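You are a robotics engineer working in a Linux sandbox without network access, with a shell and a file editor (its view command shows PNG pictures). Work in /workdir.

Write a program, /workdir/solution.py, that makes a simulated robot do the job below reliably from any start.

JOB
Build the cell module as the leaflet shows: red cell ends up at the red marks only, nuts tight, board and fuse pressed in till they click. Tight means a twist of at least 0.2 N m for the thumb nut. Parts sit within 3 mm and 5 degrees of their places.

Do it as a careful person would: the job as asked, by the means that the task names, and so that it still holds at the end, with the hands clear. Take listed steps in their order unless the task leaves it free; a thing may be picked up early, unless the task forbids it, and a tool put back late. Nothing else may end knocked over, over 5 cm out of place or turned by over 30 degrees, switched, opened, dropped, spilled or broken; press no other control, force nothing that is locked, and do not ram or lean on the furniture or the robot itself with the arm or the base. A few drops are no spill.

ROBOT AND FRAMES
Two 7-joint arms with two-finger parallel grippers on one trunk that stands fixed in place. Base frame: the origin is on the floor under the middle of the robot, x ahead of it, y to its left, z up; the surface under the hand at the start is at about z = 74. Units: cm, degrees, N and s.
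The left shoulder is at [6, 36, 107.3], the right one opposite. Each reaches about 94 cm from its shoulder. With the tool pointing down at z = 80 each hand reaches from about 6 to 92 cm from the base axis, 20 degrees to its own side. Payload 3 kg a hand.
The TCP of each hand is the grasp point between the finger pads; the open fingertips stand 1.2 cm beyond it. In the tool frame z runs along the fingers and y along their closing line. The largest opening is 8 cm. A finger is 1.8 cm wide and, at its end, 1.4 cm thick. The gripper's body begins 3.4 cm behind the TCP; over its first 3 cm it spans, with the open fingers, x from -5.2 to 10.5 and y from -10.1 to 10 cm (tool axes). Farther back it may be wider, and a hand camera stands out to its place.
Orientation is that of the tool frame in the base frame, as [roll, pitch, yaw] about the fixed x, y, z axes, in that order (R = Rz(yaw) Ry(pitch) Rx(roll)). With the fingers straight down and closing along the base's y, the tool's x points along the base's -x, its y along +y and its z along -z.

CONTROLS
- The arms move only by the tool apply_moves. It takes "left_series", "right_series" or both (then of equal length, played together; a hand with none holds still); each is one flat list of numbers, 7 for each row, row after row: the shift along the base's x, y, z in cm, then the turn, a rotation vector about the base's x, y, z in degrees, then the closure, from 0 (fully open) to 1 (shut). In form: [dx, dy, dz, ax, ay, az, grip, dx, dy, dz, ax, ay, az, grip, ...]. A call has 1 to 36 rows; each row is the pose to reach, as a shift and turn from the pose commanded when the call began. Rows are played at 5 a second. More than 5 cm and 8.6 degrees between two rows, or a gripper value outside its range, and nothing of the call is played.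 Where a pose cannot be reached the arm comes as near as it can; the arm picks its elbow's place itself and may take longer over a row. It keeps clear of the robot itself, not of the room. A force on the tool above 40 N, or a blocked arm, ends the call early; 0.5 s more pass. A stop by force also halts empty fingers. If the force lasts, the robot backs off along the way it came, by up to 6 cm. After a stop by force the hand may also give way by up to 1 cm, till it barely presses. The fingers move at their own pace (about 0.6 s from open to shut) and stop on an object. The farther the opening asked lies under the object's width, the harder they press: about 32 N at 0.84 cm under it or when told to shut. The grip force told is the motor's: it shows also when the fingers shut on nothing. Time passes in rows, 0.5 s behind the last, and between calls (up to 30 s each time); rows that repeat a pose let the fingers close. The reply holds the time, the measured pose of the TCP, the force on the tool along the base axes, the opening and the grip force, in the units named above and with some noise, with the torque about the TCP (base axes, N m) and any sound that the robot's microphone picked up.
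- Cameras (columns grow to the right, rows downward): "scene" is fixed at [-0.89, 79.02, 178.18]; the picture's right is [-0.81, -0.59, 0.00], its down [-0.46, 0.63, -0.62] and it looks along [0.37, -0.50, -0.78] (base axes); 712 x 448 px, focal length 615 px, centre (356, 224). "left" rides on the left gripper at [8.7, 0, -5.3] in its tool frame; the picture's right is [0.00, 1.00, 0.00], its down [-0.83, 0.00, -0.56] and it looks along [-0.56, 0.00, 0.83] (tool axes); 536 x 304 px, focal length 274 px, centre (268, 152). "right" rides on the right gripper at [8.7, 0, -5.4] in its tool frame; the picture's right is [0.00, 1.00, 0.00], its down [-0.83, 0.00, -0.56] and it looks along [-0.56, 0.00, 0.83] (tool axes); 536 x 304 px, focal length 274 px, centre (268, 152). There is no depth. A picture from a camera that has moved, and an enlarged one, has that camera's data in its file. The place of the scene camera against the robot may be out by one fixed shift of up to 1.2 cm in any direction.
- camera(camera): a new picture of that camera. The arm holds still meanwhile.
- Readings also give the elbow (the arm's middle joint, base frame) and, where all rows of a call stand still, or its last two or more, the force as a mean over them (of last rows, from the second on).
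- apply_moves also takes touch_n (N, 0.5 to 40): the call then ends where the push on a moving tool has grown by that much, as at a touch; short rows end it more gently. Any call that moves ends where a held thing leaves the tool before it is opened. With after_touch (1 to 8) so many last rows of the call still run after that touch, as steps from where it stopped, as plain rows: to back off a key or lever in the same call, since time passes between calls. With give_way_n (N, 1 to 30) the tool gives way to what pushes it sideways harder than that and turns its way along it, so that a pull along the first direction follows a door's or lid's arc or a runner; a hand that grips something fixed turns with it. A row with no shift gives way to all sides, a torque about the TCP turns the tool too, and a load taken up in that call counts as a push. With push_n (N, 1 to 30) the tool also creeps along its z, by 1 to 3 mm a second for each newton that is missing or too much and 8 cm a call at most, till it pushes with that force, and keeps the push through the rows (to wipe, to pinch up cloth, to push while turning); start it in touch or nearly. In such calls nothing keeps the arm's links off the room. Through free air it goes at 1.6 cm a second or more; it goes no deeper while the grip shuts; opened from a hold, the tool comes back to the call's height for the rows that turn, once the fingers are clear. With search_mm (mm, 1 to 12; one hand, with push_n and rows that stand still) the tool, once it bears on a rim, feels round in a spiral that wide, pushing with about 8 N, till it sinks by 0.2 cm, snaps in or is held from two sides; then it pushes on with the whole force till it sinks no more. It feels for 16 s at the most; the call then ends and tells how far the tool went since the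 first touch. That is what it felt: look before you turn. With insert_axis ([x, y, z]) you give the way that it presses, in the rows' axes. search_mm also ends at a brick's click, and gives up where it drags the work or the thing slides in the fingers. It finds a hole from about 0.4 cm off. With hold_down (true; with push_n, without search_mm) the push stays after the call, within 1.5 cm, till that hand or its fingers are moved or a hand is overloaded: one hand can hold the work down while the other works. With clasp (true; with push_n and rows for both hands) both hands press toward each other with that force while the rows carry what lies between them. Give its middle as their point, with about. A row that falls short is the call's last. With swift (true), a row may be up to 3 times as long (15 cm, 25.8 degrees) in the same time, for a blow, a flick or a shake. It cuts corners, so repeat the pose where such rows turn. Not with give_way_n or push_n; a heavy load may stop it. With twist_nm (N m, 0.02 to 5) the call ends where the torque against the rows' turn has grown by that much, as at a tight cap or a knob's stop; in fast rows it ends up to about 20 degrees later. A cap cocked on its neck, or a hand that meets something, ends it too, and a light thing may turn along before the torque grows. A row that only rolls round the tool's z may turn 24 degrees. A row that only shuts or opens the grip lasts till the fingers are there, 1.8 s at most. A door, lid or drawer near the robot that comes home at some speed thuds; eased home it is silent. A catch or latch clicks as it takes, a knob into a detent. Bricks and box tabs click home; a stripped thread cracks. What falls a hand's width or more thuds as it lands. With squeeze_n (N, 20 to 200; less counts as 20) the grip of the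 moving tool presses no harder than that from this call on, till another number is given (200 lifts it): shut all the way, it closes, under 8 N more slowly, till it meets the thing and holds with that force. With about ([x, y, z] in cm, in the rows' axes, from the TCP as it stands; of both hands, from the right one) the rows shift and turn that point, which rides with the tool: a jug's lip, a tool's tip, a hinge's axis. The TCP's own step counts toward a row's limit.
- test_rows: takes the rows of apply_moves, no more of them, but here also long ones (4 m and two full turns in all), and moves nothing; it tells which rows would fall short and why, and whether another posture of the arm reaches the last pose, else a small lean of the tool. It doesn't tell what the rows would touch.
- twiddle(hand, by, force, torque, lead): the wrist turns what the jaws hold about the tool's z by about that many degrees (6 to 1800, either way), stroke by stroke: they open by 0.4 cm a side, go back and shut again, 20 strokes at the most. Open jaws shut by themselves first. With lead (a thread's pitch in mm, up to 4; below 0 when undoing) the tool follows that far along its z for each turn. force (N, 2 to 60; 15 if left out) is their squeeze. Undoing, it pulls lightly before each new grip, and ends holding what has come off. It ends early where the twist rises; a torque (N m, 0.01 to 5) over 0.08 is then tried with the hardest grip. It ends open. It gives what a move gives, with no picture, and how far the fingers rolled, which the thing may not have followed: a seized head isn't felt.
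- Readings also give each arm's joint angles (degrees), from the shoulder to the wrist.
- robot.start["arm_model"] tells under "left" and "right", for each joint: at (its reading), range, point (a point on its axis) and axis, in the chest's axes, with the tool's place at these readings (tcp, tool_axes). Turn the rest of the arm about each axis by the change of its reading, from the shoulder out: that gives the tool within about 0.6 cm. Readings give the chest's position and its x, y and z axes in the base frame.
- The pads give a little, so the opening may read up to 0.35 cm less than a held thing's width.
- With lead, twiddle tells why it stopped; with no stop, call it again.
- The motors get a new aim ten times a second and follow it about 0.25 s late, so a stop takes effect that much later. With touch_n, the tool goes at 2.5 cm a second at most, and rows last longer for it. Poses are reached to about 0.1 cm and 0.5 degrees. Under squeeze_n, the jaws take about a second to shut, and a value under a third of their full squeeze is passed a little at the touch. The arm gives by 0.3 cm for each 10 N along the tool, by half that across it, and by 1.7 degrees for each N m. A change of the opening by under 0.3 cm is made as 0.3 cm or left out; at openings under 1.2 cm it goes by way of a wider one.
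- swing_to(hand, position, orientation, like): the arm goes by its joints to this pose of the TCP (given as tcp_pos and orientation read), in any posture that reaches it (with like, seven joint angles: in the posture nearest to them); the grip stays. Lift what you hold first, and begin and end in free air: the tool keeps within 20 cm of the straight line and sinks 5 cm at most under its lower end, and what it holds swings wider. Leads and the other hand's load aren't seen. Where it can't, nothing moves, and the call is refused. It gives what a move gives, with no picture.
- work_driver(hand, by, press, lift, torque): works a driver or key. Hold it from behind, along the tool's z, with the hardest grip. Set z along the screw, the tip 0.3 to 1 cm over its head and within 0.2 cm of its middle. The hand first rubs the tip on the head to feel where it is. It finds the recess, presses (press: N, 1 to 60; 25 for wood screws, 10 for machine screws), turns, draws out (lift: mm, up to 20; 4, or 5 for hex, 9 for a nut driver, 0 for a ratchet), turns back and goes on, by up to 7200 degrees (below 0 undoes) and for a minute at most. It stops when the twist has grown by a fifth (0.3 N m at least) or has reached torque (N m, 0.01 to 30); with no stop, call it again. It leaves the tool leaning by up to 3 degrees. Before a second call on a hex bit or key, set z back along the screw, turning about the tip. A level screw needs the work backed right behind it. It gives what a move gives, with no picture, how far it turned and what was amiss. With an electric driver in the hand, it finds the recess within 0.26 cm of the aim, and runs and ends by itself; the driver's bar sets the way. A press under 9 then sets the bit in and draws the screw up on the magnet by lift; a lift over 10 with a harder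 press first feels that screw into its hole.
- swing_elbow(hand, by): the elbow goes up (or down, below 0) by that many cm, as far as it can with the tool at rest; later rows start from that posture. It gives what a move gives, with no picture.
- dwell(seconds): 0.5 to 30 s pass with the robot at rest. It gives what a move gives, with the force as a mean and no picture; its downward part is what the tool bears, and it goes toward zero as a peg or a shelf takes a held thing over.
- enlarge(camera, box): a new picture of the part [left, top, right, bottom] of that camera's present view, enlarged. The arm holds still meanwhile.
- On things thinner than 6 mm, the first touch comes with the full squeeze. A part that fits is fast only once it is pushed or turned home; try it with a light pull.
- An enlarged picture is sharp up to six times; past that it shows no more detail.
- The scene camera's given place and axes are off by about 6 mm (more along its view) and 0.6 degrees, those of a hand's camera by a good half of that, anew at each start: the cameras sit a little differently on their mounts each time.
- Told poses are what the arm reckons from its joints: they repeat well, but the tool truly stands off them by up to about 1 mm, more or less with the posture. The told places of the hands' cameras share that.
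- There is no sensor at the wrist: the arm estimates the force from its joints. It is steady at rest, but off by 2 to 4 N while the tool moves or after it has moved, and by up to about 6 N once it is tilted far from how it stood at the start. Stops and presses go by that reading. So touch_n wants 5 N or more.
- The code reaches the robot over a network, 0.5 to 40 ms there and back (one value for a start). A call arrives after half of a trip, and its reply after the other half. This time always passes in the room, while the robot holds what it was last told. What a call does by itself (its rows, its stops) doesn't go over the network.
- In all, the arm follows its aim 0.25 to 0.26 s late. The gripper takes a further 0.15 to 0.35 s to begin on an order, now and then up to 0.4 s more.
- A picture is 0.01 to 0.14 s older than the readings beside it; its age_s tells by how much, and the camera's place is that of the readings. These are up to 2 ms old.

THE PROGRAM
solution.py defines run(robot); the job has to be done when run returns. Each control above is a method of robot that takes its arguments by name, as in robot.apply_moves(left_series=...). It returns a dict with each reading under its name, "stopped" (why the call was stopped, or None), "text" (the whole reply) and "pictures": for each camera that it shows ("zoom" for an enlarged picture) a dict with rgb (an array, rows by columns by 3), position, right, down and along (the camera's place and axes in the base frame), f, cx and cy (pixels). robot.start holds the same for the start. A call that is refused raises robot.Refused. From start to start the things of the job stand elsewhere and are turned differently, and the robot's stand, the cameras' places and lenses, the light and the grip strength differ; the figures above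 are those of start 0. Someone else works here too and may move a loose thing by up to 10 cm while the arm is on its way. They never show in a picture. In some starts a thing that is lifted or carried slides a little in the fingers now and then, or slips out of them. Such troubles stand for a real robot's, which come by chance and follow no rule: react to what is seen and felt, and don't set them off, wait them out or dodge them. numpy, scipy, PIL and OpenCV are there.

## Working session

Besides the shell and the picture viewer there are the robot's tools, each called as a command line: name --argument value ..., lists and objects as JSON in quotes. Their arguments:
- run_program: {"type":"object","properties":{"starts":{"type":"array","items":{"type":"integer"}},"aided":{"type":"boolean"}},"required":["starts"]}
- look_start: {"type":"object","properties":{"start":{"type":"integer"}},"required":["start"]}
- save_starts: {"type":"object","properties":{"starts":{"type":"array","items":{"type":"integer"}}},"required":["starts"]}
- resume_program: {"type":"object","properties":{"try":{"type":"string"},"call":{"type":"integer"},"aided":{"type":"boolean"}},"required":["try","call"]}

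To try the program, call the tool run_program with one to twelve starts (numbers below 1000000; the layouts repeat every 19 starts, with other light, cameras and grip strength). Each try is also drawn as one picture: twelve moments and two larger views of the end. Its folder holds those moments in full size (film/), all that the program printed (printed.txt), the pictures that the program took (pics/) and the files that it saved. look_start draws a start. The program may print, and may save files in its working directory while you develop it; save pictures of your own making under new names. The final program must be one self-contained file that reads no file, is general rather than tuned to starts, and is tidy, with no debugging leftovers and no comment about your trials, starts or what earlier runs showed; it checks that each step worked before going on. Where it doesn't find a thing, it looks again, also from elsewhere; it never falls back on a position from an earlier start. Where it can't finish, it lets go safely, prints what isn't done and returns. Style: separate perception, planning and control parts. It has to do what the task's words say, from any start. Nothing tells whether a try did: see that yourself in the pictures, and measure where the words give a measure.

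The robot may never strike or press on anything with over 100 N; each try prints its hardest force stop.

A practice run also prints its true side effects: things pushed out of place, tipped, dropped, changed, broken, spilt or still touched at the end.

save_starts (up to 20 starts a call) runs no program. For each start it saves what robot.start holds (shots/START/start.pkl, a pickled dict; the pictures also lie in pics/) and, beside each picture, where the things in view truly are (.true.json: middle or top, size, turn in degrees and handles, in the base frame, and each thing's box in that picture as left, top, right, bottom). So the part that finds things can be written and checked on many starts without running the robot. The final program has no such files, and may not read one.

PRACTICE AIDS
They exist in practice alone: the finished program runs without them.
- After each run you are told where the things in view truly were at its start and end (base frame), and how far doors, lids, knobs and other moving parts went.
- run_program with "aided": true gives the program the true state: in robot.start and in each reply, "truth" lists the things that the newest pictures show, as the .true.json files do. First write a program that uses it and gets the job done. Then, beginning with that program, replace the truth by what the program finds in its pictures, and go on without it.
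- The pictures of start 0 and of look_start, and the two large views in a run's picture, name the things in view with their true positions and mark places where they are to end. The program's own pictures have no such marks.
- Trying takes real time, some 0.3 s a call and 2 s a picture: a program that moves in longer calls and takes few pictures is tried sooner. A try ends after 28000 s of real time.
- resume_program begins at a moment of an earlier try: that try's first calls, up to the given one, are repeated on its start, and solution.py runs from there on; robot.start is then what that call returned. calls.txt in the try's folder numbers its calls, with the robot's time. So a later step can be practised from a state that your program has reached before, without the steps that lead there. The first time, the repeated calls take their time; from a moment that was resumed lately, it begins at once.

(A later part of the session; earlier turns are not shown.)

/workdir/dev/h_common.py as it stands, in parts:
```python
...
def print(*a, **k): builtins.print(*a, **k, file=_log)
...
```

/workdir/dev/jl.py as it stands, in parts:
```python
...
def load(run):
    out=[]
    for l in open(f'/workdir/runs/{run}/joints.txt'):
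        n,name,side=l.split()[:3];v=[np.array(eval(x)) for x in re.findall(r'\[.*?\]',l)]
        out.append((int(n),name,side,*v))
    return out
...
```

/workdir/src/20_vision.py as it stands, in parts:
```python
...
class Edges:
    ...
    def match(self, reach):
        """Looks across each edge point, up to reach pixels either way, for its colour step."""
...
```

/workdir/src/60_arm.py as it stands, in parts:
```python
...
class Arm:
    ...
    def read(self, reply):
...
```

```bash
cd /workdir && cat src/40_scene.py; cat dev/h2.py dev/h_common.py
```

```text
MOUNT_DOUBT = [0.3, 0.3, 0.5, 0.3, 0.3, 0.3]
OVER_SEATS = Shape([box(-11.3, 11.3, -3.3, 3.3, 1.5, 14.0, "unknown")])


class Scene:
    """What is known of the table and the things on it."""

    def __init__(self):
        self.low = self.high = None
        self.room, self.loose, self.mounted = [], [], {}
        self.leaflet = self.base = self.tray = self.stand = None

    def set_table(self, low, high):
        """Keeps the hands off the wall behind the table and off whatever stands beside it."""
        self.low, self.high = low, high
        zones = [box(high[0] + 0.5, high[0] + 20, low[1] - 20, high[1] + 20, 0, 60, "unknown"),
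                 box(low[0], high[0], low[1] - 25, low[1] - 3.4, 0, 12, "unknown"),
                 box(low[0], high[0], high[1] + 3.4, high[1] + 25, 0, 8, "unknown")]
        self.room = [Body(Shape([zone]), shift(z=TABLE_Z)) for zone in zones]

    def things(self, *without):
        fixed = [self.leaflet, self.base, self.tray, self.stand]
        return [thing for thing in [*fixed, *self.mounted, *self.loose] if thing and thing not in without]

    def mount(self, thing, seat):
        thing.pose, thing.seat = seat.pose(self), seat
        self.mounted[thing] = inverse(self.base.pose) @ thing.pose

    def empty(self, seats):
        return [seat for seat in seats if not any(thing.seat is seat for thing in self.mounted)]

    def unmount(self, thing):
        del self.mounted[thing]
        thing.seat = None
        self.loose.append(thing)

    def in_the_way(self):
        """The loose things that reach into the room over the seats."""
        room = Body(OVER_SEATS, self.base.pose)
        return [thing for thing in self.loose if separation(thing, room) < 0]

    def note_places(self):
        """Keeps the mounted parts where they were measured on the base; the pockets tell that best for the cells."""
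        self.mounted = {thing: thing.seat.relative if thing.kind is CELL else inverse(self.base.pose) @ thing.pose
                        for thing in self.mounted}
        self.keep_together(self.base)

    def keep_together(self, leader):
        """Moves the whole module along with one of its parts."""
        self.base.pose = leader.pose @ inverse(self.mounted.get(leader, np.eye(4)))
        for thing, relative in self.mounted.items():
            thing.pose = self.base.pose @ relative

    def mounted_of(self, kind):
        return [thing for thing in self.mounted if thing.kind is kind]

    def lying_on_top(self):
        """The strips or the bar, while nothing holds them down or covers them."""
        if self.mounted_of(NUT) or self.in_the_way():
            return []
        return self.mounted_of(BAR) or self.mounted_of(SHORT_STRIP) + self.mounted_of(LONG_STRIP)

    def brink(self, spots):
        """Grows from 0 for spots of the table that are far from its open edges."""
        inside = np.minimum(np.min(spots - self.low, axis=-1), self.high[1] - spots[..., 1])
        return np.maximum(14.0 - inside, 0.0) ** 2 / 16

    def floor(self, pose):
        """The height over the table of what a thing would stand on there."""
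        on_tray = self.tray and (np.abs(apply(inverse(self.tray.pose), pose[:3, 3])[:2]) < TRAY.shape.high[:2]).all()
        return TRAY_FLOOR if on_tray else 0.0

    def module_kind(self, vague=()):
        """The base with all that is mounted on it, as one kind. The edges of the vague kinds are left out."""
        prisms = [prism._replace(pose=relative @ prism.pose, sharp=prism.sharp and thing.kind not in vague)
                  for thing, relative in self.mounted.items() for prism in thing.shape.prisms]
        return Kind("module", BASE.shape.prisms + prisms, spacing=0.25) if prisms else BASE

    def read_frame(self, pictures):
        """Finds the table, the leaflet and the module. Gives the search, to go on with."""
        finder = Finder(pictures)
        self.set_table(*finder.find_table())
        self.leaflet, module = (next(iter(finder.find(kind, 1, least_share=0.1)), None) for kind in (LEAFLET, self.module_kind()))
        if self.mounted and not module:  # something may cover it
            covered = Thing(self.module_kind(), self.base.pose)
            if fit(pictures, {covered: resting_doubt(covered, 0.3)}, finder.drawn) > 0.2:
                module = covered
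                finder.add(module)
        if not self.leaflet or not module:
            raise Lost("the base" if self.leaflet else "the leaflet")
        if self.base and module.pose[:3, 0] @ self.base.pose[:3, 0] < 0:  # the close looks tell its ends apart better
            module.pose = module.pose @ turn(z=180)
        self.base = Thing(BASE, module.pose)
        self.keep_together(self.base)
        return finder

    def read(self, pictures, held=()):
        """Finds everything anew that is neither mounted nor held."""
        finder = self.read_frame(pictures)
        self.tray = next(iter(finder.find(TRAY, 1)), None)
        before, self.loose = self.loose, []
        for kind in (BAR, LONG_STRIP, SHORT_STRIP, CELL, BOARD, STAND, FUSE, NUT):
            guesses = [self.stand.pose @ shift(z=STAND_TOP)] if kind is FUSE and self.stand else []
            guesses += [thing.pose for thing in before if thing.kind is kind and not thing.astray]
            found = finder.find(kind, self.missing(kind, held), self.floor, guesses) if self.missing(kind, held) else []
            if kind is STAND:
                self.stand = next(iter(found), None)
            else:
                self.loose += found
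        print("   shares", np.array([agreement(pictures, [thing], self.things()) for thing in self.loose]))  #D
        doubtful = [thing for thing in self.loose if agreement(pictures, [thing], self.things()) < 0.55]
        self.loose = [thing for thing in self.loose if thing not in doubtful]
        finder = self.finder(pictures)
        for kind in PARTS:
            for _ in range(self.missing(kind, held)):
                thing = finder.find_astray(kind, [thing for thing in doubtful if thing.kind is kind and thing not in self.loose])
                self.loose += [thing] if thing else []
        for thing in self.loose:
            keep_on_table(thing)

    def missing(self, kind, held):
        return kind.count - sum(thing.kind is kind for thing in [*self.mounted, *self.loose, *held])

    def finder(self, pictures, *without, stride=1):
        """A search in which the known things are already drawn."""
        finder = Finder(pictures, stride)
        finder.narrow(self.low, self.high)
        for thing in self.things(*without):
            finder.add(thing, screen=thing is self.leaflet)
        return finder

    def fit_mount(self, mount, pictures, gauges):
        """Fits a camera's mount together with the base, from several beginnings, and gives the best agreement."""
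        base, (x, y, _), yaw = self.base, self.base.position, yaw_of(self.base.pose)
        spreads, results = {base: [0.5, 0.5, 0.1, 0.1, 0.1, 1.0], mount: MOUNT_DOUBT}, []
        for reach, aside, spin in itertools.product((0.7, 1.2, 1.8), (0.0, 0.5, -0.5), (0, 180)):
            base.pose, mount.pose = flat_pose(x + aside, y + aside, yaw + spin), np.eye(4)
            fit(pictures, spreads, self.things(), reach, rounds=8, gauges=gauges)
            results.append((fit(pictures, spreads, self.things(), reach=0.1, rounds=3, gauges=gauges), base.pose, mount.pose))
        print("   mounts", np.array([result[0] for result in results]))  #D
        share, pose, mount.pose = max(results, key=lambda result: result[0])
        base.pose = flat_pose(*pose[:2, 3], yaw_of(pose))
        return share

    def fit_held(self, picture, load, tool, widely):
        """Fits a thing between the fingers of the tool, and gives the agreement. To search widely is to try what
        it may have slid or swung to as well; that has to fit better, and to account for as much of the picture."""
        def fit_from(pose):
            load.pose = pose
            spreads = doubt(inverse(tool) @ pose, [0.08, 0.03, 0.15, 0.3, 1.5, 0.3], pivot=0.4 * UP)
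            return fit([picture], {load: spreads}, self.things(), reach=0.2, rounds=8), load.pose

        def covered(pose):
            return max(gain(canvases, Body(load.shape, pose), mean=False), 1.0)

        expected, size = load.pose, load.shape.high - load.shape.low
        if not widely:
            return fit_from(expected)[0]
        canvases = self.finder([picture], stride=3).canvases
        slides = [tool[:3, :3] @ [x, 0.0, z] for x in np.arange(-1.25, 1.3, 0.25) for z in np.arange(-0.5, 1.3, 0.25)]
        slides += [step * expected[:3, size.argmax()] for step in np.arange(-0.7, 0.7, 0.3 / size.max()) * size.max()]
        slid = sorted((shift(*slide) @ expected for slide in slides),
                      key=lambda pose: -covered(pose) * agreement([picture], [Body(load.shape, pose)], self.things(), 0.1))
        swung = hunt(canvases, load, doubt(inverse(tool) @ expected, [0.6, 0.03, 1.2, 0.5, 12.0, 0.5], pivot=0.4 * UP))
        results = [fit_from(pose) for pose in (expected, *slid[:6], swung)]
        most = max(covered(pose) for _, pose in results)
        scores = [share * min(1.2 * covered(pose) / most, 1.0) - min(0.12 * length(pose[:3, 3] - expected[:3, 3]), 0.2)
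                  - length(rotation_between(expected, pose)) / 200 for share, pose in results]
        load.pose = results[np.argmax(scores)][1]
        return max(scores)

    def strange_area(self, picture):
        """The largest patch of table, in square cm, that shows something where the scene has nothing."""
        canvas = Canvas(picture, stride=2)
        table_depth = canvas.depth.copy()
        for thing in self.things():
            canvas.draw(thing)
        spots = picture.on_level(canvas.pixels, TABLE_Z)[..., :2]
        bare = (canvas.depth == table_depth) & ((spots > self.low + 1) & (spots < self.high - 1)).all(-1) & (table_depth < 40)
        bare = cv2.erode(np.uint8(bare), np.ones((7, 7), np.uint8))
        strange = cv2.morphologyEx(bare * (canvas.explained < 0.04), cv2.MORPH_OPEN, np.ones((3, 3), np.uint8))
        count, labels = cv2.connectedComponents(strange)
        areas = np.square(table_depth * canvas.stride / picture.focal)
        return max((areas[labels == label].sum() for label in range(1, count)), default=0.0)
def run(robot):
    t0=time.time();robot,job,done=begin(robot);adv,rec,fas=job.advance,job.recover,job.fasten
    class Done(Exception): pass
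    def head(seat,tag):
        save_state(job,robot,0)
        k=[s.name for s in job.seats].index(seat.name)
        if k>=UPTO: raise Done
        print('==',k,tag,seat.name,'call',robot.n,'real %.0f'%(time.time()-t0))
    def advance(seat,**kw): head(seat,'');adv(seat,**kw)
    def fasten(seat): head(seat,'fasten');fas(seat)
    def recover(n):
        save_state(job,robot,-1);print('== recover',n,'call',robot.n);recs.append(n)
        if len(recs)>globals().get('MOSTREC',14): raise Done
        rec(n);print('   loose',[(t.kind.name,*np.round(t.position,1).tolist(),round(tilt_of(t.pose))) for t in job.scene.loose])
    recs=[];job.advance,job.recover,job.fasten=advance,recover,fasten
    if done<0: job.recover(1)
    if 'PRE' in globals(): PRE(job)
    try: job.build();save_state(job,robot,0);job.work_left() or job.review();job.leave()
    except Done: pass
    builtins.print('END call',robot.n,'real %.0f'%(time.time()-t0),'recoveries',len(recs),[s.name for s in job.work_left()][:1])


# ---- dev harness
import pickle, time, traceback, base64, zlib
np.set_printoptions(precision=2, suppress=True, linewidth=200)
import builtins
_log = open('log.txt', 'a', buffering=1) if __name__ != 'solution_check' else None
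def print(*a, **k): builtins.print(*a, **k, file=_log)
_jl = open('joints.txt', 'a', buffering=1) if __name__ != 'solution_check' else None
_fit, _count = fit, [0]
_nm = lambda b: getattr(getattr(b, 'kind', None), 'name', None)
_K = {k.name: k for k in list(globals().values()) if isinstance(k, Kind)}
def _pic(p):
    return dict(rgb=p.rgb, f=p.focal, cx=p.centre[0], cy=p.centre[1], position=p.told[:3, 3], right=p.told[:3, 0], down=p.told[:3, 1], along=p.told[:3, 2], mount=p.mount.pose, tool=p.riders[0].pose, open=-2 * p.riders[0].shape.low[1] - 5.4, riders=[(_nm(b), b.pose) for b in p.riders[1:]])
def fit(pictures, spreads, others=(), reach=0.6, rounds=6, **k):
    before = {t: t.pose for t in spreads}
    share = _fit(pictures, spreads, others, reach, rounds, **k)
    if 0 < len(pictures) <= 3 and rounds > 6 and not k:
        _count[0] += 1
        bodies = [t for t in spreads if isinstance(t, Body)]
        print('  [%d]' % _count[0], end='')
        pickle.dump(dict(pics=[_pic(p) for p in pictures],
                         free=[(_nm(b).replace('module', 'base'), before[b], b.pose, spreads[b]) for b in bodies], others=[(_nm(b), b.pose) for b in others if b not in bodies and _nm(b)], reach=reach), open('fit%03d.pkl' % _count[0], 'wb'))
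    return share
class Counted:
    def __init__(self, robot, state=None):
        self._r, self.n, self.Refused = robot, 0, robot.Refused
        self.start = dict(robot.start)
        if state:
            self.start.update(state['start']); self.n = state['n']
    def __getattr__(self, name):
        def f(**k):
            self.n += 1
            r = getattr(self._r, name)(**k)
            self.last = r
            for sd in ('left', 'right'):
                if sd + '_elbow' in r and (k.get('hand') == sd or sd + '_series' in k) and name != 'test_rows': _jl.write('%d %s %s %s %s %s %s\n' % (self.n, name, sd, r[sd + '_joint angles'], r[sd + '_elbow'], r[sd + '_tcp_pos'], r[sd + '_orientation']))
            if name == 'test_rows' and 'fall short' in r['text']: print('   call', self.n, 'test:', r['text'][:260])
            if r.get('stopped') or r.get('heard'): print('   call', self.n, name, 'STOP', (r.get('stopped') or '').replace('the force on the tool changed by as much as was asked; the commanded pose now lies on the row\'s line, as far along as the tool got', 'touch'), '| sound', r.get('heard'))
            return r
        return f
def save_state(job, robot, done):
    S = job.scene; T = lambda t: t and (t.kind.name, t.pose)
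    p0 = robot.start['pictures']
    st = dict(measured=1, n=robot.n, done=done, low=S.low, high=S.high, fixed=[T(t) for t in (S.leaflet, S.base, S.tray, S.stand)], loose=[T(t) for t in S.loose], mounted=[T(t) for t in S.mounted], seats=[t.seat.name for t in S.mounted], fast=[t.fast for t in S.mounted], order=[t.name for t in job.seats],
              arms=[dict(mount=a.mount.pose, parked=a.parked, asked=a.asked, load=T(a.load), hold=a.hold, grip=a.grip and tuple(a.grip)) for a in job.arms],
              start=dict(arm_model=robot.start['arm_model'], pictures={k: dict(f=p0[k]['f'], position=[0,0,0], right=[1,0,0], down=[0,1,0], along=[0,0,1], rgb=np.zeros(p0[k]['rgb'].shape[:2] + (0,))) for k in ('left', 'right')}))
    pickle.dump(st, open('state%04d.pkl' % robot.n, 'wb'))
def begin(robot):
    st = pickle.loads(zlib.decompress(base64.b64decode(STATE))) if 'STATE' in globals() else None
    robot = Counted(robot, st); job = Job(robot); S = job.scene
    if not st:
        return robot, job, 0
    T = lambda t: t and Thing(_K[t[0]], t[1])
    S.set_table(st['low'], st['high']); S.leaflet, S.base, S.tray, S.stand = map(T, st['fixed']); S.loose = list(map(T, st['loose']))
    N = {t.name: t for t in assembly_order(S.base, job.arms[0].reach.shoulder)}; job.seats = [N[n] for n in st['order']]
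    for t, n in zip(st['mounted'], st['seats']):
        x = T(t); S.mount(x, N[n]); x.fast = st.get('fast', [False] * 30)[st['seats'].index(n)]
        if st.get('measured'): x.pose = t[1]; S.mounted[x] = inverse(S.base.pose) @ t[1]
    for a, d in zip(job.arms, st['arms']):
        a.read(robot.start)
        a.mount.pose, a.parked, a.asked, a.load, a.hold, a.grip = d['mount'], d['parked'], d['asked'], T(d['load']), d['hold'], d['grip'] and Grip(*d['grip'])
    return robot, job, st['done']
```

```bash
cd /workdir && sed -n 1,330p src/50_plan.py
```

```text
# ======================================================================================
# Planning
# ======================================================================================

DOWN = turn(y=180)
TIP = 1.2  # how far the fingertips stand beyond the TCP
RELEASE = 0.45  # how much wider than a thing the fingers open to let it go
HANDING_ROOM = 1.6  # how much wider they open when it goes from hand to hand
TRAVEL_Z = TABLE_Z + 12.0  # the hands and their loads travel above this
RESTING = np.array([-17.0, 6.0, 0.0, 106.0, 0.0, 68.0, -17.0])  # joint angles with the hand high and to the side
UPRIGHT = np.array([-17.0, 0.0, 0.0, 112.0, 0.0, 68.0, -17.0])  # the same with the first and third axes in line
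CAMERA = shift(8.665, 0.0, -5.365) @ turn(y=-34.2) @ turn(z=90)  # a hand camera in its tool frame


@functools.lru_cache(maxsize=None)
def hand_shape(opening):
    return Shape(hand_prisms(opening, margin=0.15))


@functools.lru_cache(maxsize=None)
def finger_shape(opening):
    """The fingers as they hide things in the hand's own pictures."""
    return Shape(finger_prisms(opening, margin=0.2))


def hand_at(pose, opening):
    return Body(hand_shape(round(opening, 1)), pose)


def gaps_round(scene, body, without, most):
    """The gaps, up to most, between a body and the things near it."""
    points = apply(body.pose, body.shape.wire)
    low, high = points.min(0) - most, points.max(0) + most
    for other in scene.things(*without) + scene.room:
        corners = outline(other)
        if (corners.min(0) < high).all() and (corners.max(0) > low).all():
            yield separation(body, other, most)


def clearance(scene, body, *without, most=1.0):
    """The gap between a body and everything else but the table, up to most."""
    least = most
    for gap in gaps_round(scene, body, without, most):
        least = min(least, gap)
        if least < 0:
            break
    return least


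def swing_and_yaw(pose):
    """Splits a tool pose into a level rotation vector, its tilt, and the yaw of the upright tool."""
    axis = np.cross(-UP, pose[:3, 2])
    swing = unit(axis) * (180.0 - tilt_of(pose))
    return swing, yaw_of(inverse(turn(*swing)) @ pose @ DOWN)


class Reach:
    """A rough model of an arm, to rank poses before the robot is asked about them."""

    WRIST, OFFSET, UPPER_ARM, FOREARM, MOST = 20.7, 8.8, 32.7, 39.3, 70.0

    def __init__(self, model, chest):
        self.shoulder = np.array(model["point"][0]) + chest
        self.sense = np.sign(np.dot(model["axis"][6], model["tool_axes"][2]))
        self.middle = -np.mean(model["range"][6]) * self.sense
        self.half_range = np.ptp(model["range"][6]) / 2
        self.model, self.chest = model, chest

    def tool_at(self, joints):
        """The tool pose at these joint angles."""
        model, pose = self.model, shift(*self.model["tcp"])
        pose[:3, :3] = Rotation.from_matrix(np.transpose(model["tool_axes"])).as_matrix()
        for point, axis, angle in reversed(list(zip(model["point"], model["axis"], joints - model["at"]))):
            pose = shift(*point) @ turn(*angle * unit(axis)) @ shift(*np.negative(point)) @ pose
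        return shift(*self.chest) @ pose

    def posture(self, pose):
        """With the elbow at its highest: the line from the shoulder to the wrist, how far the tool is bent
        down from the forearm, and how far the last joint stands from the middle of its range."""
        aside = unit(apply(inverse(pose), self.shoulder) * [1, 1, 0])
        line = apply(pose, self.OFFSET * aside - self.WRIST * UP) - self.shoulder
        stretch, along = length(line), unit(line)
        part = (stretch ** 2 + self.UPPER_ARM ** 2 - self.FOREARM ** 2) / (2 * stretch)
        upper_arm = part * along + np.sqrt(max(self.UPPER_ARM ** 2 - part ** 2, 0.0)) * unit(UP - along * along[2])
        plane = np.array([-UP, unit(line * [1, 1, 0])])
        bend = heading(plane @ (line - upper_arm)) - heading(plane @ pose[:3, 2]) - 12.0
        return line, bend, wrap(heading(apply(inverse(pose), self.shoulder + upper_arm)) - self.middle)

    def roll(self, pose):
        return self.posture(pose)[2]

    def across(self, pose):
        """How far the hand is over on the other arm's side."""
        return max(0.0, -np.sign(self.shoulder[1]) * pose[1, 3])

    def strain(self, pose):
        """From 0 for an easy pose to infinity for one out of reach."""
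        line, bend, roll = self.posture(pose)
        nearest, farthest = length(np.maximum(line, [-np.inf, -np.inf, 0.0])), length(line)  # on the way down to it
        if nearest < 22.0 or farthest > self.MOST or abs(roll) > self.half_range - 12:
            return np.inf
        return (max(farthest - 62.0, 29.0 - nearest, 0.0) / 5) ** 2 + (max(10 - bend, 0.0) / 20) ** 2 + (roll / 150) ** 4

    def line(self, start, end, step=3.0, turn_step=12.0, eased=False):
        """Poses from start to end; the tool turns the way round that keeps the last joint in its range."""
        (swing, yaw), (last_swing, last_yaw) = swing_and_yaw(start), swing_and_yaw(end)
        round_shoulder = wrap(heading(end[:3, 3] - self.shoulder) - heading(start[:3, 3] - self.shoulder))
        expected = self.roll(end) - self.roll(start) + round_shoulder
        spin = expected + wrap(last_yaw - yaw - expected)
        size = max(length(end[:3, 3] - start[:3, 3]) / step, (abs(spin) + length(last_swing - swing)) / turn_step)
        if eased:
            count = int(size + 2.5)
            speeds = np.minimum(np.minimum(np.arange(count), np.arange(count)[::-1]) * 0.4 + 0.3, 1.0)
            while speeds.sum() < size:
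                speeds = np.insert(speeds, len(speeds) // 2, 1.0)
        else:
            speeds = np.ones(int(size) + 1)
        return [shift(*(start[:3, 3] + part * (end[:3, 3] - start[:3, 3]))) @ turn(*(swing + part * (last_swing - swing)))
                @ turn(z=yaw + part * spin) @ DOWN for part in np.cumsum(speeds) / speeds.sum()]


Load = namedtuple("Load", "shape hold")  # hold is its pose in the tool frame


def moving_bodies(pose, opening, load):
    return [hand_at(pose, opening)] + ([Body(load.shape, pose @ load.hold)] if load else [])


def above(pose, opening, load=None):
    """The pose, lifted straight up to the height for travel."""
    return raised(pose, max(0.0, TRAVEL_Z - min(lowest(body) for body in moving_bodies(pose, opening, load))))


def routes(scene, reach, start, end, opening, load=None):
    """Lists of corners that lead from start to end clear of everything: up, across and down."""
    first, last = above(start, opening, load), above(end, opening, load)
    first_gap, last_gap = (min(clearance(scene, body) for body in moving_bodies(pose, opening, load)) for pose in (first, last))
    if last_gap < 0:
        return
    wanted = min(first_gap, last_gap) - 0.2
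    for lift, back in ((0, 0), (4, 0), (0, 12), (9, 0), (6, 16), (16, 0), (16, 16)):
        corners = [raised(first, lift), raised(last, lift)]
        if back:
            across = reach.line(*corners)
            corners.insert(1, shift(x=-back) @ across[len(across) // 2])
        samples = [pose for one, other in zip(corners, corners[1:]) for pose in reach.line(one, other, 2.5, 15.0)]
        bodies = [body for pose in samples for body in moving_bodies(pose, opening, load)]
        if all(lowest(body) > TRAVEL_Z - 2.5 and clearance(scene, body) >= wanted for body in bodies):
            yield corners + [end]


def view_pose(target, distance, yaw, lean):
    """The tool pose from which the hand camera looks at a point from that far."""
    camera = tool_pose([0, 0, 0], yaw, lean) @ CAMERA
    return tool_pose(target - distance * camera[:3, 2] - camera[:3, 3], yaw, lean)


def before_plain_ground(scene, pose, load):
    """The pose and some beside it; first those at which the camera sees the fewest like things behind the load."""
    def clutter(option):
        eye = (option @ CAMERA)[:3, 3]
        rays = unit(apply(option @ load.hold, 1.25 * load.shape.wire) - eye)
        return sum(np.isfinite(thing.shape.cast(apply(inverse(thing.pose), eye), rays @ thing.pose[:3, :3])[0]).sum()
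                   for thing in scene.things() if thing.shape is load.shape)

    return sorted((shift(*aside * pose[:3, 1] * [1, 1, 0]) @ pose for aside in (0, 3, -3, 5, -5, 8, -8)), key=clutter)


def off_table(tool, width):
    """The tool pose, lifted as far as the fingertips need to clear the table."""
    tips = list(itertools.product((-0.9, 0.9), (-width / 2 - 1.7, width / 2 + 1.7), (TIP,)))
    return raised(tool, max(0.0, TABLE_Z + 0.12 - apply(tool, tips)[:, 2].min()))


class Grip(namedtuple("Grip", "point along width spin lean askew roll aside back cost", defaults=[0.0] * 7)):
    """A way to take a thing. The TCP goes to a point of it, and the tool's yaw stands spin degrees from its
    axis number along. Gripped askew, the thing turns to the pads. aside and back move the TCP off the point."""

    def on(self, pose):
        yaw = self.spin + self.askew + (0.0 if self.along is None else heading(pose[:3, self.along]))
        tool = tool_pose(apply(pose, self.point), yaw) @ turn(x=self.roll) @ turn(y=self.lean)
        return off_table(tool @ shift(self.aside, 0.0, -self.back), self.width)

    def suits(self, thing):
        """Whether the fingers pass the thing on their way down, and their pads then cover the point."""
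        pose = self.on(thing.pose)
        return (np.abs(apply(inverse(pose) @ thing.pose, self.point)).max() < 1.08
                and all(separation(hand_at(raised(pose, height), self.opening()), thing) > 0 for height in (0.0, 0.6, 1.2)))

    def is_met_by(self, opening):
        """Whether shut fingers that read this opening have the thing between them."""
        return -0.5 < opening - self.width < 0.25

    def opening(self):
        """How wide the fingers stand on the way down."""
        askew = np.radians(abs(self.askew))
        return min(8.0, self.width / np.cos(askew) + 1.8 * np.tan(askew) + 0.7)


WIDTHS = {CELL: 2 * CELL_RADIUS, NUT: 2 * NUT_RADIUS, BAR: BAR_WIDTH, BOARD: BOARD_WIDTH,
          SHORT_STRIP: STRIP_WIDTH, LONG_STRIP: STRIP_WIDTH, FUSE: FUSE_WIDTH}
NUT_GRIP = (0, 0, TIP + 0.25)


def upright_grips(thing):
    """Grips from above on a thing that stands as it will be mounted."""
    kind = thing.kind
    if not kind.symmetry:
        point = (0, 0, np.sign(thing.pose[2, 2]) * (CELL_LENGTH / 2 - 0.15)) if kind is CELL else NUT_GRIP
        return [Grip(point, None, WIDTHS[kind], spin) for spin in range(-180, 180, 15)]
    if kind is FUSE:
        return [Grip((0, 0, FUSE_HEIGHT - 0.3), 0, FUSE_THICKNESS, spin) for spin in (0, 180)]
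    places, height = {BAR: ((0, 2, -2), 0.13), BOARD: ((0, 1, -1), 0.13),
                      SHORT_STRIP: ((0, 2, -2), 0.72), LONG_STRIP: ((0, 2, -2, 7.7), 0.72)}[kind]
    plain_end = 1.0 if kind is BOARD else 0.0  # the camera measures the board best by its connector
    return [Grip((x, 0, TIP + height), 0, WIDTHS[kind], spin, cost=abs(x) / 4 + cost)
            for x in places for spin, cost in ((0, 0.0), (180, plain_end))]


def righting_grips(thing, end):
    """Slanted grips on a lying cell or fuse, after which it can be turned with that end (1 or -1) up."""
    tilt = np.degrees(np.arccos(end * thing.pose[2, 2]))
    places, most = ((2.4, 1.2), (48, 30)) if thing.kind is CELL else ((1.8,), (50, 32))
    if thing.kind is CELL and tilt < 60:
        places = (CELL_LENGTH / 2 - 0.15, *places)
    return [Grip((0, 0, end * z), 2, WIDTHS[thing.kind], spin + (180 if end < 0 else 0), sense * min(tilt, lean), cost=number / 2)
            for number, z in enumerate(places) for spin, sense, lean in zip((0, 180), (1, -1), most)]


# The ways to pinch each kind: the axis along which the fingers close (None: across a round part),
# the width there, the middle of the points that can be taken, and how far they reach from it.
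PINCHES = {CELL: [(None, WIDTHS[CELL], (0, 0, 0), (0, 0, 3.2)), (2, CELL_LENGTH, (0, 0, 0), (0, 0, 0))],
           NUT: [(None, WIDTHS[NUT], (0, 0, 0.9), (0, 0, 0.3)), (2, NUT_HEIGHT, (0, 0, 0.7), (0, 0, 0))],
           FUSE: [(0, FUSE_WIDTH, (0, 0, 1.0), (0, 0, 0.7)), (1, FUSE_THICKNESS, (0, 0, 1.0), (1.1, 0, 0.7)),
                  (2, FUSE_HEIGHT + BLADE_LENGTH, (0, 0, 0.45), (0, 0, 0))],
           BAR: [(1, BAR_WIDTH, (0, 0, 0.5), (9, 0, 0))],
           BOARD: [(1, BOARD_WIDTH, (0, 0, 0.65), (3, 0, 0)), (2, BOARD_HEIGHT, (0.5, 0, 0.65), (2, 1.2, 0))],
           **{kind: [(1, STRIP_WIDTH, (0, 0, 0.7), (7, 0, 0)), (2, STRIP_HEIGHT, (0, 0, 0.7), (7, 0.9, 0))]
              for kind in (SHORT_STRIP, LONG_STRIP)}}


@functools.lru_cache(maxsize=None)
def varied_grips(pinch, lying, count=5000):
    """Grips drawn at random round a plain pinch, each with some of its numbers changed."""
    (axis, width, middle, reach), random = pinch, np.random.default_rng(0)
    along, spins = (axis, (90, -90)) if axis is not None else (2, (0, 180)) if lying else (None, range(0, 360, 10))
    most = np.array([*reach, 55, 42 if axis is None or reach[0] > 1.5 else 22, 25, 0.65, 0.85])
    changed = random.random((count, 8)) < random.uniform(0.4, 1.0, (count, 1)) * [0.8, 0.8, 0.8, 1.2, 1.0, 0.5, 0.5, 0.6]
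    steps = np.unique(np.round(random.uniform(-1, 1, (count, 8)) * changed, 1) * most, axis=0)
    steps[:, 7] = np.abs(steps[:, 7])
    costs = 0.3 + 0.5 * (axis == 2) + np.abs(steps) @ [1 / 3, 1 / 3, 1 / 3, 1 / 25, 1 / 12, 1 / 8, 2.0, 2.0]
    return [Grip(middle + step[:3], along, width, spin, *step[3:], cost)
            for step, cost in zip(steps, costs) for spin in random.permutation(spins)[:2]]


def shifting_grips(thing):
    """All grips that may take a thing out of a tight spot."""
    grips = [grip._replace(lean=lean, cost=grip.cost + abs(lean) / 20)
             for grip in upright_grips(thing) for lean in (0, 25, -20) if is_upright(thing)]
    return grips + [grip for pinch in PINCHES[thing.kind] if pinch[0] is None or abs(thing.pose[2, pinch[0]]) < 0.6
                    for grip in varied_grips(pinch, is_lying(thing))]


def fastening_grips(thing):
    """Where the hand goes to tighten a nut, or to press on the top of another part."""
    if thing.kind is NUT:
        return upright_grips(thing)
    return [Grip((0, 0, thing.shape.high[2] + TIP + 0.4), 0, 0.0, spin) for spin in range(-180, 180, 90)]


def held_pose(thing, grip, tool):
    """The thing's pose in the tool frame once the pads have centred and squared it."""
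    hold = inverse(tool) @ thing.pose
    point = apply(hold, grip.point)
    if thing.kind.symmetry or abs(hold[1, 2]) > 0.75:
        axis = hold[:3, np.abs(hold[1, :3]).argmax()]
        square = aligning(axis, axis * [0, 1, 0])
    else:
        square = aligning(hold[:3, 2], hold[:3, 2] * [1, 0, 1])
    return shift(*point * [1, 0, 1]) @ square @ shift(*-point) @ hold


def tool_for(kind, goal, hold, near):
    """The tool pose, of those like near, that puts the held thing at its goal."""
    if kind.symmetry:
        options = [goal @ turn(z=spin) @ inverse(hold) for spin in range(0, 360, kind.symmetry)]
        return min(options, key=lambda pose: length(rotation_between(near, pose)))
    turned = aligning((near @ hold)[:3, 2], goal[:3, 2]) @ near
    return shift(*(goal[:3, 3] - (turned @ hold)[:3, 3])) @ turned


def tools_for(kind, goal, hold, step=15):
    """All tool poses that put the held thing at its goal."""
    first = goal @ inverse(hold)
    if not kind.symmetry and abs(goal[2, 2]) > 0.9:
        goal = shift(*goal[:3, 3]) @ turn(z=wrap(yaw_of(goal) - swing_and_yaw(first)[1])) @ shift(*-goal[:3, 3]) @ goal
    return [goal @ turn(z=spin) @ inverse(hold) for spin in range(0, 360, kind.symmetry or step)]


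def levelled(thing):
    """The thing as it would rest on a level top at the origin, turned as little as it takes."""
    pose = shift(*-thing.position) @ thing.pose
    if thing.kind is CELL and is_lying(thing):
        pose = aligning(pose[:3, 2], pose[:3, 2] * [1, 1, 0]) @ pose
    else:
        axis = np.abs(pose[2, :3]).argmax()
        pose = aligning(pose[:3, axis] * np.sign(pose[2, axis]), UP) @ pose
    return raised(pose, -lowest(Body(thing.shape, pose)))


class Seat(namedtuple("Seat", "name kind support relative entry catch", defaults=[0.0])):
    """The place of a part, relative to its support. The part first meets that entry cm above its place.
    One that has to be turned or pressed home rests catch cm above it until then."""

    def holder(self, scene):
        return scene.base if self.support is BASE else scene.stand if self.support is STAND else scene.mounted_of(BAR)[0]

    def is_open(self, scene):
        """Whether its support is there and nothing is mounted in it."""
        return bool(scene.empty([self]) and (self.support is not BAR or scene.mounted_of(BAR)))

    def pose(self, scene):
        return self.holder(scene).pose @ self.relative

    def errors(self, scene, thing):
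        """The distance and the angle by which a part is off this seat, into which it cannot sink."""
        goal = self.pose(scene)
        away = thing.position - goal[:3, 3]
```

```bash
cd /workdir && sed -n 330,660p src/50_plan.py
```

```text
        away = thing.position - goal[:3, 3]
        away[2] -= np.clip(away[2], -0.3, 0.0 if thing.fast else self.catch)
        if not self.kind.symmetry:
            return length(away), tilt_of(inverse(goal) @ thing.pose)
        return length(away), min(length(rotation_between(goal @ turn(z=spin), thing.pose))
                                 for spin in range(0, 360, self.kind.symmetry))


IN_STAND = Seat("fuse in its stand", FUSE, STAND, shift(z=STAND_TOP), BLADE_LENGTH)


def assembly_order(base, shoulder):
    """The seats in the leaflet's order. Each row is filled toward the shoulder, so that the camera sees the next pocket."""
    pockets = sorted(POCKETS, key=lambda pocket: (pocket.y, -length(apply(base.pose, [pocket.x, 0, 0]) - shoulder)))
    cells = [Seat(f"cell {round(x / PITCH) + 4} of the {'long' if y < 0 else 'short'} row", CELL, BASE,
                  shift(x, y, CELL_FOOT + CELL_LENGTH / 2) @ turn(x=0 if red_up else 180), POCKET_RIM - CELL_FOOT)
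             for x, y, red_up in pockets]
    strip_z = BAR_Z - STRIP_HEIGHT
    nut_z = BAR_Z + BAR_HEIGHT
    return cells + [
        Seat("blue strip", SHORT_STRIP, BASE, shift(-PITCH / 2, ROW_Y, strip_z), 0.6),
        Seat("orange strip", LONG_STRIP, BASE, shift(0.0, -ROW_Y, strip_z), 0.6),
        Seat("clamp bar", BAR, BASE, shift(z=BAR_Z), STUD_TOP - BAR_Z),
        Seat("first nut", NUT, BAR, shift(-STUD_X, 0.0, BAR_HEIGHT), STUD_TOP - nut_z, 0.6),
        Seat("second nut", NUT, BAR, shift(STUD_X, 0.0, BAR_HEIGHT), STUD_TOP - nut_z, 0.6),
        Seat("board", BOARD, BAR, shift(BOARD_X, 0.0, PAD_TOP), 0.6, 0.15),
        Seat("fuse", FUSE, BAR, shift(HOLDER_X, 0.0, HOLDER_TOP) @ turn(z=90), BLADE_LENGTH, 0.5)]


def is_reversed(thing, seat):
    """Whether a thing stands on the end that belongs on top."""
    return not is_lying(thing) and thing.pose[2, 2] * seat.relative[2, 2] < 0


def unfinished(scene, seats):
    """The seats that still need work, step by step; within a step, all parts are put on before any is made fast."""
    slack = [thing.seat for thing in scene.mounted if thing.seat.catch and not thing.fast]
    steps = [seat.kind for seat in seats]
    return sorted(scene.empty(seats) + slack, key=lambda seat: steps.index(seat.kind))


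Pick = namedtuple("Pick", "cost arm grip pose hold")


class Move(namedtuple("Move", "cost arm thing grip pick place goal seat")):
    """Carries a thing to its goal: a pose in the seat or, without one, on the table; or the other hand's Pick."""

    def opening(self):
        return self.grip.opening()

    def stations(self):
        load = self.arm.carried() or Load(self.thing.shape, held_pose(self.thing, self.grip, self.pick))
        taking = [above(self.pick, self.opening()), self.pick, above(self.pick, self.grip.width, load)]
        return ([] if self.arm.load else taking) + [above(self.place, self.grip.width, load), self.place]


class Shove(namedtuple("Shove", "cost arm thing fingers pick place")):
    """Pushes a thing along with a fingertip, while the fingers stand that far apart."""

    def opening(self):
        return self.fingers

    def stations(self):
        return [above(self.pick, self.fingers), self.pick, self.place]


class Planner:
    """Chooses the arm, the grip and the poses for moving a thing."""

    LEAST_GAP = 0.05
    MOST_ACROSS = 26.0  # a later move is not counted on if its hand would come that near the other arm

    def __init__(self, scene, arms, failed):
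        self.scene, self.arms, self.failed, self.gaps = scene, arms, failed, {}

    def cost(self, arm, pose, opening, thing):
        """How awkward a pose of the hand is; infinite where it is out of reach or touches something."""
        strain = arm.reach.strain(pose)
        if strain == np.inf:
            return strain
        key = (thing, round(opening, 1), *np.round(pose[:3].ravel(), 2))
        if key not in self.gaps:
            hand = hand_at(pose, opening)
            self.gaps[key] = clearance(self.scene, hand, thing, most=0.6) if lowest(hand) > TABLE_Z else -1.0
        gap = self.gaps[key]
        return strain + 6 * (0.6 - gap) ** 2 if gap > self.LEAST_GAP else np.inf

    def tries(self, arm, pose):
        """How often a move from about that pose has failed; one of the same arm from near it counts half."""
        offsets = [offset_from(move.pick, pose) for move in self.failed if move.arm is arm]
        return sum(1.0 if length(offset / [1, 1, 1, 20, 20, 20]) < 0.6 else 0.5 * (length(offset[:3]) < 3) for offset in offsets)

    def picks(self, thing, grips, most=16, wanted=lambda pick: True):
        """The best ways to take the thing, some for each arm."""
        picks, best = {arm: [] for arm in self.arms}, np.inf
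        for grip in sorted(grips, key=lambda one: one.cost):
            arms = [arm for arm, own in picks.items() if len(own) < most or grip.cost < own[-1].cost]
            if not arms or grip.cost > best + 2.5:
                break
            pose = grip.on(thing.pose)
            for arm in arms:
                across = arm.reach.across(pose)
                cost = grip.cost + self.cost(arm, pose, grip.opening(), thing) + 0.5 * arm.parked
                cost += across / 10 + (max(across - 15, 0.0) / 7) ** 2
                if cost < np.inf and grip.suits(thing):
                    pick = Pick(cost + self.tries(arm, pose) ** 2, arm, grip, pose, held_pose(thing, grip, pose))
                    if wanted(pick):
                        picks[arm], best = sorted([*picks[arm], pick], key=lambda one: one.cost)[:most], min(best, pick.cost)
        return sum(picks.values(), [])

    def places(self, arm, thing, hold, width, goal):
        """(cost, pose) for each pose of the hand that sets the held thing at its goal."""
        for pose in tools_for(thing.kind, goal, hold):
            lifted = off_table(pose, width)
            drop = lifted[2, 3] - pose[2, 3]
            if tilt_of(pose) > 115 and drop < 1.0:
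                cost = self.cost(arm, lifted, width + RELEASE, thing)
                if cost < np.inf:
                    yield cost + (180 - tilt_of(pose)) / 60 + 8 * drop ** 2, lifted

    def moves(self, thing, picks, goal, seat=None):
        moves = []
        for cost, arm, grip, pick, hold in picks:
            for more, place in self.places(arm, thing, hold, grip.width, goal):
                turning = abs(arm.reach.roll(place) - arm.reach.roll(pick)) / 300
                if thing.kind is not CELL or not seat or abs(place[:3, 0] @ self.scene.base.pose[:3, 0]) > 0.99:
                    moves.append(Move(cost + more + turning, arm, thing, grip, pick, place, goal, seat))
        return moves

    def free_spots(self, thing, room, most):
        """Points of the table with that much room round them, those near the thing and the module first."""
        scene = self.scene
        xs, ys = (np.arange(low + room + 1, high - room - 1, 2.0) for low, high in zip(scene.low, scene.high))
        spots = np.array(list(itertools.product(xs, ys))).reshape(-1, 2)
        taken = np.vstack([apply(other.pose, other.shape.wire[::3])[:, :2] for other in scene.things(thing)])
        gaps = cKDTree(taken).query(spots)[0]
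        away = np.linalg.norm(spots - (thing.position[:2] + scene.base.position[:2]) / 2, axis=1)
        chosen = []
        for index in np.argsort(away / 8 - np.minimum(gaps, 9) + 2 * scene.brink(spots)):
            spot = spots[index]
            if gaps[index] > room and spot[0] < scene.leaflet.position[0] - room and all(length(spot - other) > 5 for other in chosen):
                chosen.append(spot)
        return chosen[:most]

    def table_goals(self, thing, rest, most=8):
        """Poses on free parts of the table in which the thing rests in that way."""
        turns = [0] if not thing.kind.symmetry and abs(rest[2, 2]) > 0.9 else sorted(range(-150, 181, 30), key=abs)
        for (x, y), yaw in itertools.product(self.free_spots(thing, 4.0, most), turns):
            goal = flat_pose(x, y, yaw) @ rest
            body = Body(thing.shape, goal)
            corners = outline(body)[:, :2]
            on_table = (corners > self.scene.low + 2).all() and (corners < self.scene.high - 2).all()
            elsewhere = length(offset_from(thing.pose, goal) / [1, 1, 1, 8, 8, 8]) > 2.0
            if on_table and elsewhere and clearance(self.scene, body, thing, most=2.0) >= 2.0:
                yield goal

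    def shifting(self, thing, _):
        """(grips, goals, seat) for putting the thing elsewhere as it rests."""
        return shifting_grips(thing), self.table_goals(thing, levelled(thing)), None

    def righting(self, thing, seat):
        """(grips, goals, seat) for standing up a lying cell on the table, or the fuse in its stand."""
        if is_lying(thing) and thing.kind is FUSE and self.scene.stand:
            return righting_grips(thing, 1), [IN_STAND.pose(self.scene)], IN_STAND
        if is_lying(thing) and thing.kind is CELL:
            end = np.sign(seat.relative[2, 2])
            return righting_grips(thing, end), self.table_goals(thing, CELL.rests[int(end < 0)]), None
        return [], [], None

    def first_moves(self, thing, seat, stages, held=()):
        """Moves that begin a way through the stages to the seat. held is the pick of a thing already in a hand."""
        if not stages:
            goal = seat.pose(self.scene)
            grips = upright_grips(thing) if is_upright(thing) and not is_reversed(thing, seat) else []
            if thing.kind in (CELL, FUSE) and is_lying(thing):
                grips = righting_grips(thing, np.sign(goal[2, 2]))[:1 if thing.kind is FUSE else None]
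            return self.moves(thing, held or self.picks(thing, grips), goal, seat)
        grips, goals, stop = stages[0](thing, seat)
        start, picks, found = thing.pose, held or self.picks(thing, grips), []
        for goal in goals if picks else ():
            thing.pose = goal
            after = [move.cost for move in self.first_moves(thing, seat, stages[1:])
                     if move.arm.reach.across(move.pick) < self.MOST_ACROSS] if seat else [0.0]
            thing.pose = start
            moves = after and self.moves(thing, picks, goal, stop)
            if moves:
                found.append([move._replace(cost=move.cost + min(after) + self.scene.brink(goal[:2, 3])) for move in moves])
            if len(found) >= 8:
                break
        return sum(found, [])

    def handing(self, thing, seat, held=()):
        """Moves that hold out a thing to the other hand, which takes it so that it is the right way up."""
        standing = Thing(thing.kind, raised(seat.relative, 2 * TABLE_Z))
        holds = [(grip, held_pose(standing, grip, grip.on(standing.pose))) for grip in upright_grips(standing) if grip.cost < 1.5]

        def takers(pick):
            return [(grip, hold) for grip, hold in holds
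                    if all(separation(hand_at(np.eye(4), pick.grip.width + giving), hand_at(pick.hold @ inverse(hold), grip.width + taking)) > 0.3
                           for giving, taking in ((0, 0), (0, HANDING_ROOM), (HANDING_ROOM, 0)))]

        moves, meeting = [], shift(self.scene.low[0] + 20.0, (self.scene.low[1] + self.scene.high[1]) / 2, TABLE_Z + 24.0)
        for pick in held or self.picks(thing, shifting_grips(thing), 3, takers):
            other, side = next(arm for arm in self.arms if arm is not pick.arm), np.sign(pick.arm.reach.shoulder[1])
            for (grip, hold), spin in itertools.product(takers(pick), range(-180, 180, 15)):
                tilt = tilt_of(pick.hold @ inverse(hold)) / 2
                place = meeting @ turn(x=-side * tilt) @ turn(z=spin) @ DOWN
                pose = place @ pick.hold @ inverse(hold)
                roll = max(abs(pick.arm.reach.roll(place)), abs(other.reach.roll(pose)))
                if side * pose[1, 2] > 0.9 * np.sin(np.radians(tilt)) and roll < 145:
                    cost = pick.cost + grip.cost + roll / 100 + (90 - tilt) / 20
                    moves.append(Move(cost, pick.arm, thing, pick.grip, pick.pose, place, Pick(0.0, other, grip, pose, hold), None))
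        return moves

    def ways(self, things, seat, held=()):
        """Lists of moves that take one of the things toward the seat; the first lists get there in the fewest moves."""
        upright = [thing for thing in things if is_upright(thing) and not is_reversed(thing, seat)]
        lying = [thing for thing in things if thing.kind in (CELL, FUSE) and is_lying(thing)]
        for group in (upright, lying):
            for stages in ((), (self.righting,), (self.shifting,), (self.shifting, self.righting)):
                for some in (group[:3], group[3:]):
                    yield [move for thing in some for move in self.first_moves(thing, seat, stages, held)]
        yield from self.freeing(upright[:2] + lying[:2]) if not held else ()
        for thing in things:
            if thing not in upright + lying:
                yield from self.clearing([thing], held) if thing.kind is not CELL and tilt_of(thing.pose) < 45 else ()
                yield self.handing(thing, seat, held)
                yield from itertools.chain(self.clearing([thing]), self.freeing([thing])) if not held else ()

    def clearing(self, things, held=()):
        """Moves that only put one of the things on a free part of the table."""
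        yield [move for thing in things for move in self.first_moves(thing, None, (self.shifting,), held)]

    def obstacles(self, thing):
        """The fewest loose things without which the thing could be gripped."""
        bare = copy.copy(self.scene)
        bare.loose = [thing]
        hands = [hand_at(pick.pose, pick.grip.opening()) for pick in Planner(bare, self.arms, []).picks(thing, shifting_grips(thing))]
        return min(([other for other in self.scene.loose if other is not thing and separation(hand, other) < 0.3]
                    for hand in hands), key=len, default=[])

    def exits(self, thing):
        """Straight shifts along the table that take a thing well into a place where it can be gripped."""
        start, least, ways = thing.pose, min(clearance(self.scene, thing, thing), 0.1) - 0.2, []
        grips = [grip for grip in shifting_grips(thing) if grip.cost < 1.0]
        for yaw in range(0, 360, 4):
            places = 0
            for number in range(1, 18):
                way = 1.5 * number * turn(z=yaw)[:3, 0]
                thing.pose = shift(*way) @ start
                if clearance(self.scene, thing, thing) < least or self.scene.brink(thing.position[:2]) > 4:
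                    break
                places += number % 2 == 0 and bool(self.picks(thing, grips, 1))
                if places == 2:
                    ways.append(way)
                    break
        thing.pose = start
        return sorted(ways, key=length)

    def pushing_pose(self, thing, way, fingers, side):
        """The least cramped pose from which a fingertip can push the thing that way, or None if it would miss the thing."""
        ahead, points = unit(way), apply(thing.pose, thing.shape.wire)
        middle = np.append((points.min(0) + points.max(0))[:2] / 2, points[:, 2].min())
        behind = middle - (((middle - points) @ ahead).max() + 1.6) * ahead

        def pose_of(numbers):
            yaw, lean, roll, aside, height = numbers
            return (tool_pose(behind + aside * np.cross(UP, ahead) + height * UP, yaw, lean) @ turn(x=roll)
                    @ shift(0.0, side * (fingers + 1.4) / 2, -TIP))

        def misses(pose):
            """By how much the hand is too near the thing at first, bears too little on it later, and is too low."""
            first, later = (hand_at(shift(*step * ahead) @ pose, fingers) for step in (0.0, 1.7))
            return np.array([0.25 - separation(first, thing), separation(later, thing) + 0.65, TABLE_Z + 0.15 - lowest(first)])

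        def cramp(numbers):
            pose = pose_of(numbers)
            total = np.maximum(misses(pose), 0.0) @ [4.0, 1.5, 4.0]
            total += 0.02 * min(5.0, *(arm.reach.strain(pose) + self.tries(arm, pose) for arm in self.arms))
            for step, weight in ((0.0, 1.0), (2.0, 1.0), (4.0, 0.5), (7.0, 0.1), (11.0, 0.05)):
                hand = hand_at(shift(*step * ahead) @ pose, fingers)
                total += weight * sum(0.4 - gap for gap in gaps_round(self.scene, hand, [thing], 0.4))
            return total

        limits = [(-180, 180), (-35, 35), (-42, 42), (-1.2, 1.2), (0.2, 2.0)]
        best = pose_of(differential_evolution(cramp, limits, popsize=8, maxiter=30, seed=len(self.failed), polish=False).x)
        return best if (misses(best) < [0.05, 0.35, 0.05]).all() else None

    def shoves(self, thing):
        """Pushes that take a thing toward an exit as far as the hand can follow."""
        ways, found = [], []
        for way in self.exits(thing):
            ways += [way] if all(unit(way) @ unit(other) < 0.95 for other in ways) else []
        for way, (fingers, side) in itertools.product(ways[:5], ((0.0, 0), (8.0, 1), (8.0, -1))):
            pose = self.pushing_pose(thing, way, fingers, side)
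            poses = [shift(*step * unit(way)) @ pose for step in np.arange(0.0, length(way) + 1.0, 1.5) if pose is not None]
            for arm in self.arms:
                costs = list(itertools.takewhile(np.isfinite, (self.cost(arm, one, fingers, thing) for one in poses)))
                if len(costs) > 2:
                    cost = max(costs) + len(poses) - 0.8 * len(costs) + self.tries(arm, pose) ** 2
                    found.append(Shove(cost, arm, thing, fingers, pose, poses[len(costs) - 1]))
            if len(found) >= 4:
                break
        return found

    def freeing(self, things):
        """Lists of moves that make room round things which no hand can get at."""
        for thing in things:
            yield from self.clearing(self.obstacles(thing))
            yield self.shoves(thing)

    def choices(self, seat, start_over=False):
        """Lists of moves toward filling the seat, the best first. What lies in the way is dealt with before."""
        goal, blocking = seat.pose(self.scene), self.scene.in_the_way()
        things = sorted((thing for thing in self.scene.loose if thing.kind is seat.kind),
                        key=lambda thing: length(thing.position - goal[:3, 3]))
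        held = [Pick(0.0, arm, arm.grip, arm.pose, arm.hold) for arm in self.arms if arm.load]
        if held:
            load = held[0].arm.load
            going_on = load.kind is seat.kind and not (start_over or blocking or load.astray and load.kind.symmetry == 360)
            lists = [self.ways([load] if going_on else [], seat, held), self.clearing([load], held)]
        else:
            direct = [thing for thing in things if blocking == [thing] and not is_reversed(thing, seat)]
            lists = [(self.first_moves(thing, seat, ()) for thing in direct), self.clearing(blocking),
                     (self.handing(thing, seat) for thing in things if thing in blocking),
                     self.freeing(blocking), self.ways(things, seat)]
        return (sorted(moves, key=lambda move: move.cost) for moves in itertools.chain(*lists) if moves)
```

```bash
cd /workdir && ls runs | sed 's/_start.*//' | sort | uniq -c | awk '$1>3' | tr '\n' ';'; echo; for r in 06* 07*; do :; done; cat runs/06[4-9]_*/log.txt runs/07*/log.txt runs/071_*/printed.txt 2>/dev/null | grep "Looking again" | sed 's/cell [0-9] of the.*/cell/' | sort | uniq -c | sort -rn; python3 - <<'E'
import glob,pickle,re
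n=0;m=0
for d in sorted(glob.glob('/workdir/runs/0[5-7]*_start*')):
    try: L=open(d+'/log.txt').read().split('\n')
    except: continue
    last=''
    for l in L:
        if 'Looking again' in l: last=l[l.index('Looking again'):]
        k=re.match(r'.*== recover (\d+) call (\d+)',l)
        if k:
            try: st=pickle.load(open(d+'/state%04d.pkl'%int(k[2]),'rb'))
            except: continue
            ld=[a['load'][0] for a in st['arms'] if a['load']]
            if ld: print(d[-12:],k[1],k[2],ld,last)
E
```

```text
     10 006;      9 007;      4 017;      6 031;      6 033;     12 036;     12 047;      8 048;      8 061;      8 062;     12 070;     12 071;      4 072;     12 075;
     35 Looking again for the cell, which slipped out of the fingers.
      9 Looking again for a way to take the cell.
      8 Looking again for the base.
      7 Looking again for the way of the left arm, which was held up.
      5 Looking again for a thing that was moved.
      4 Looking again for the room round the clamp bar.
      3 Looking again for the fuse.
      3 Looking again for the board, which slipped out of the fingers.
      2 Looking again for the short strip, which slipped out of the fingers.
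      2 Looking again for the seat of the second nut.
      2 Looking again for the room round the short strip.
      2 Looking again for the room round the long strip.
      2 Looking again for the nut.
      2 Looking again for the nut, which slipped out of the fingers.
      2 Looking again for the long strip, which slipped out of the fingers.
      2 Looking again for the fuse, which slipped out of the fingers.
      2 Looking again for the board.
      1 Looking again for the seat of the cell
      1 Looking again for the room round the nut.
      1 Looking again for the room for the fingers, in which the fuse has slid.
      1 Looking again for the long strip.
      1 Looking again for the clamp bar.
      1 Looking again for the cell in the fingers.
      1 Looking again for a way that the robot takes (row 1 steps farther than a row can; nothing moved).
      1   strange 6.5Looking again for a thing that was moved.
      1   strange 5.7Looking again for a thing that was moved.
      1   strange 4.0Looking again for a thing that was moved.
      1   strange 2.7Looking again for a thing that was moved.
      1   strange 2.4Looking again for a thing that was moved.
      1   strange 2.2Looking again for a thing that was moved.
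      1   strange 2.1Looking again for a thing that was moved.
/061_start46 1 823 ['board'] Looking again for what the right hand met on its way down.
/061_start46 2 848 ['board'] Looking again for a way to take the board.
/061_start46 3 873 ['board'] Looking again for a way to take the board.
/061_start46 4 900 ['board'] Looking again for a way to take the board.
/061_start46 5 925 ['board'] Looking again for a way to take the board.
/070_start64 2 622 ['nut'] Looking again for the seat of the second nut.
/075_start69 1 805 ['fuse'] Looking again for a thing that was moved.
/075_start71 2 619 ['nut'] Looking again for the seat of the second nut.
/075_start76 1 166 ['cell'] Looking again for the seat of the cell 5 of the long row.
/075_start76 1 388 ['cell'] Looking again for the way of the left arm, which was held up.
/075_start76 2 402 ['cell'] Looking again for a way that the robot takes (row 1 steps farther than a row can; nothing moved).
/075_start76 3 415 ['cell'] Looking again for the way of the left arm, which was held up.
/075_start76 4 418 ['cell'] Looking again for the way of the left arm, which was held up.
/075_start76 5 431 ['cell'] Looking again for the way of the left arm, which was held up.
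/075_start76 6 444 ['cell'] Looking again for the way of the left arm, which was held up.
/075_start76 7 447 ['cell'] Looking again for the way of the left arm, which was held up.
/076_start76 1 388 ['cell'] 
/077_start76 1 388 ['cell'] 
/079_start76 1 388 ['cell'] 
```

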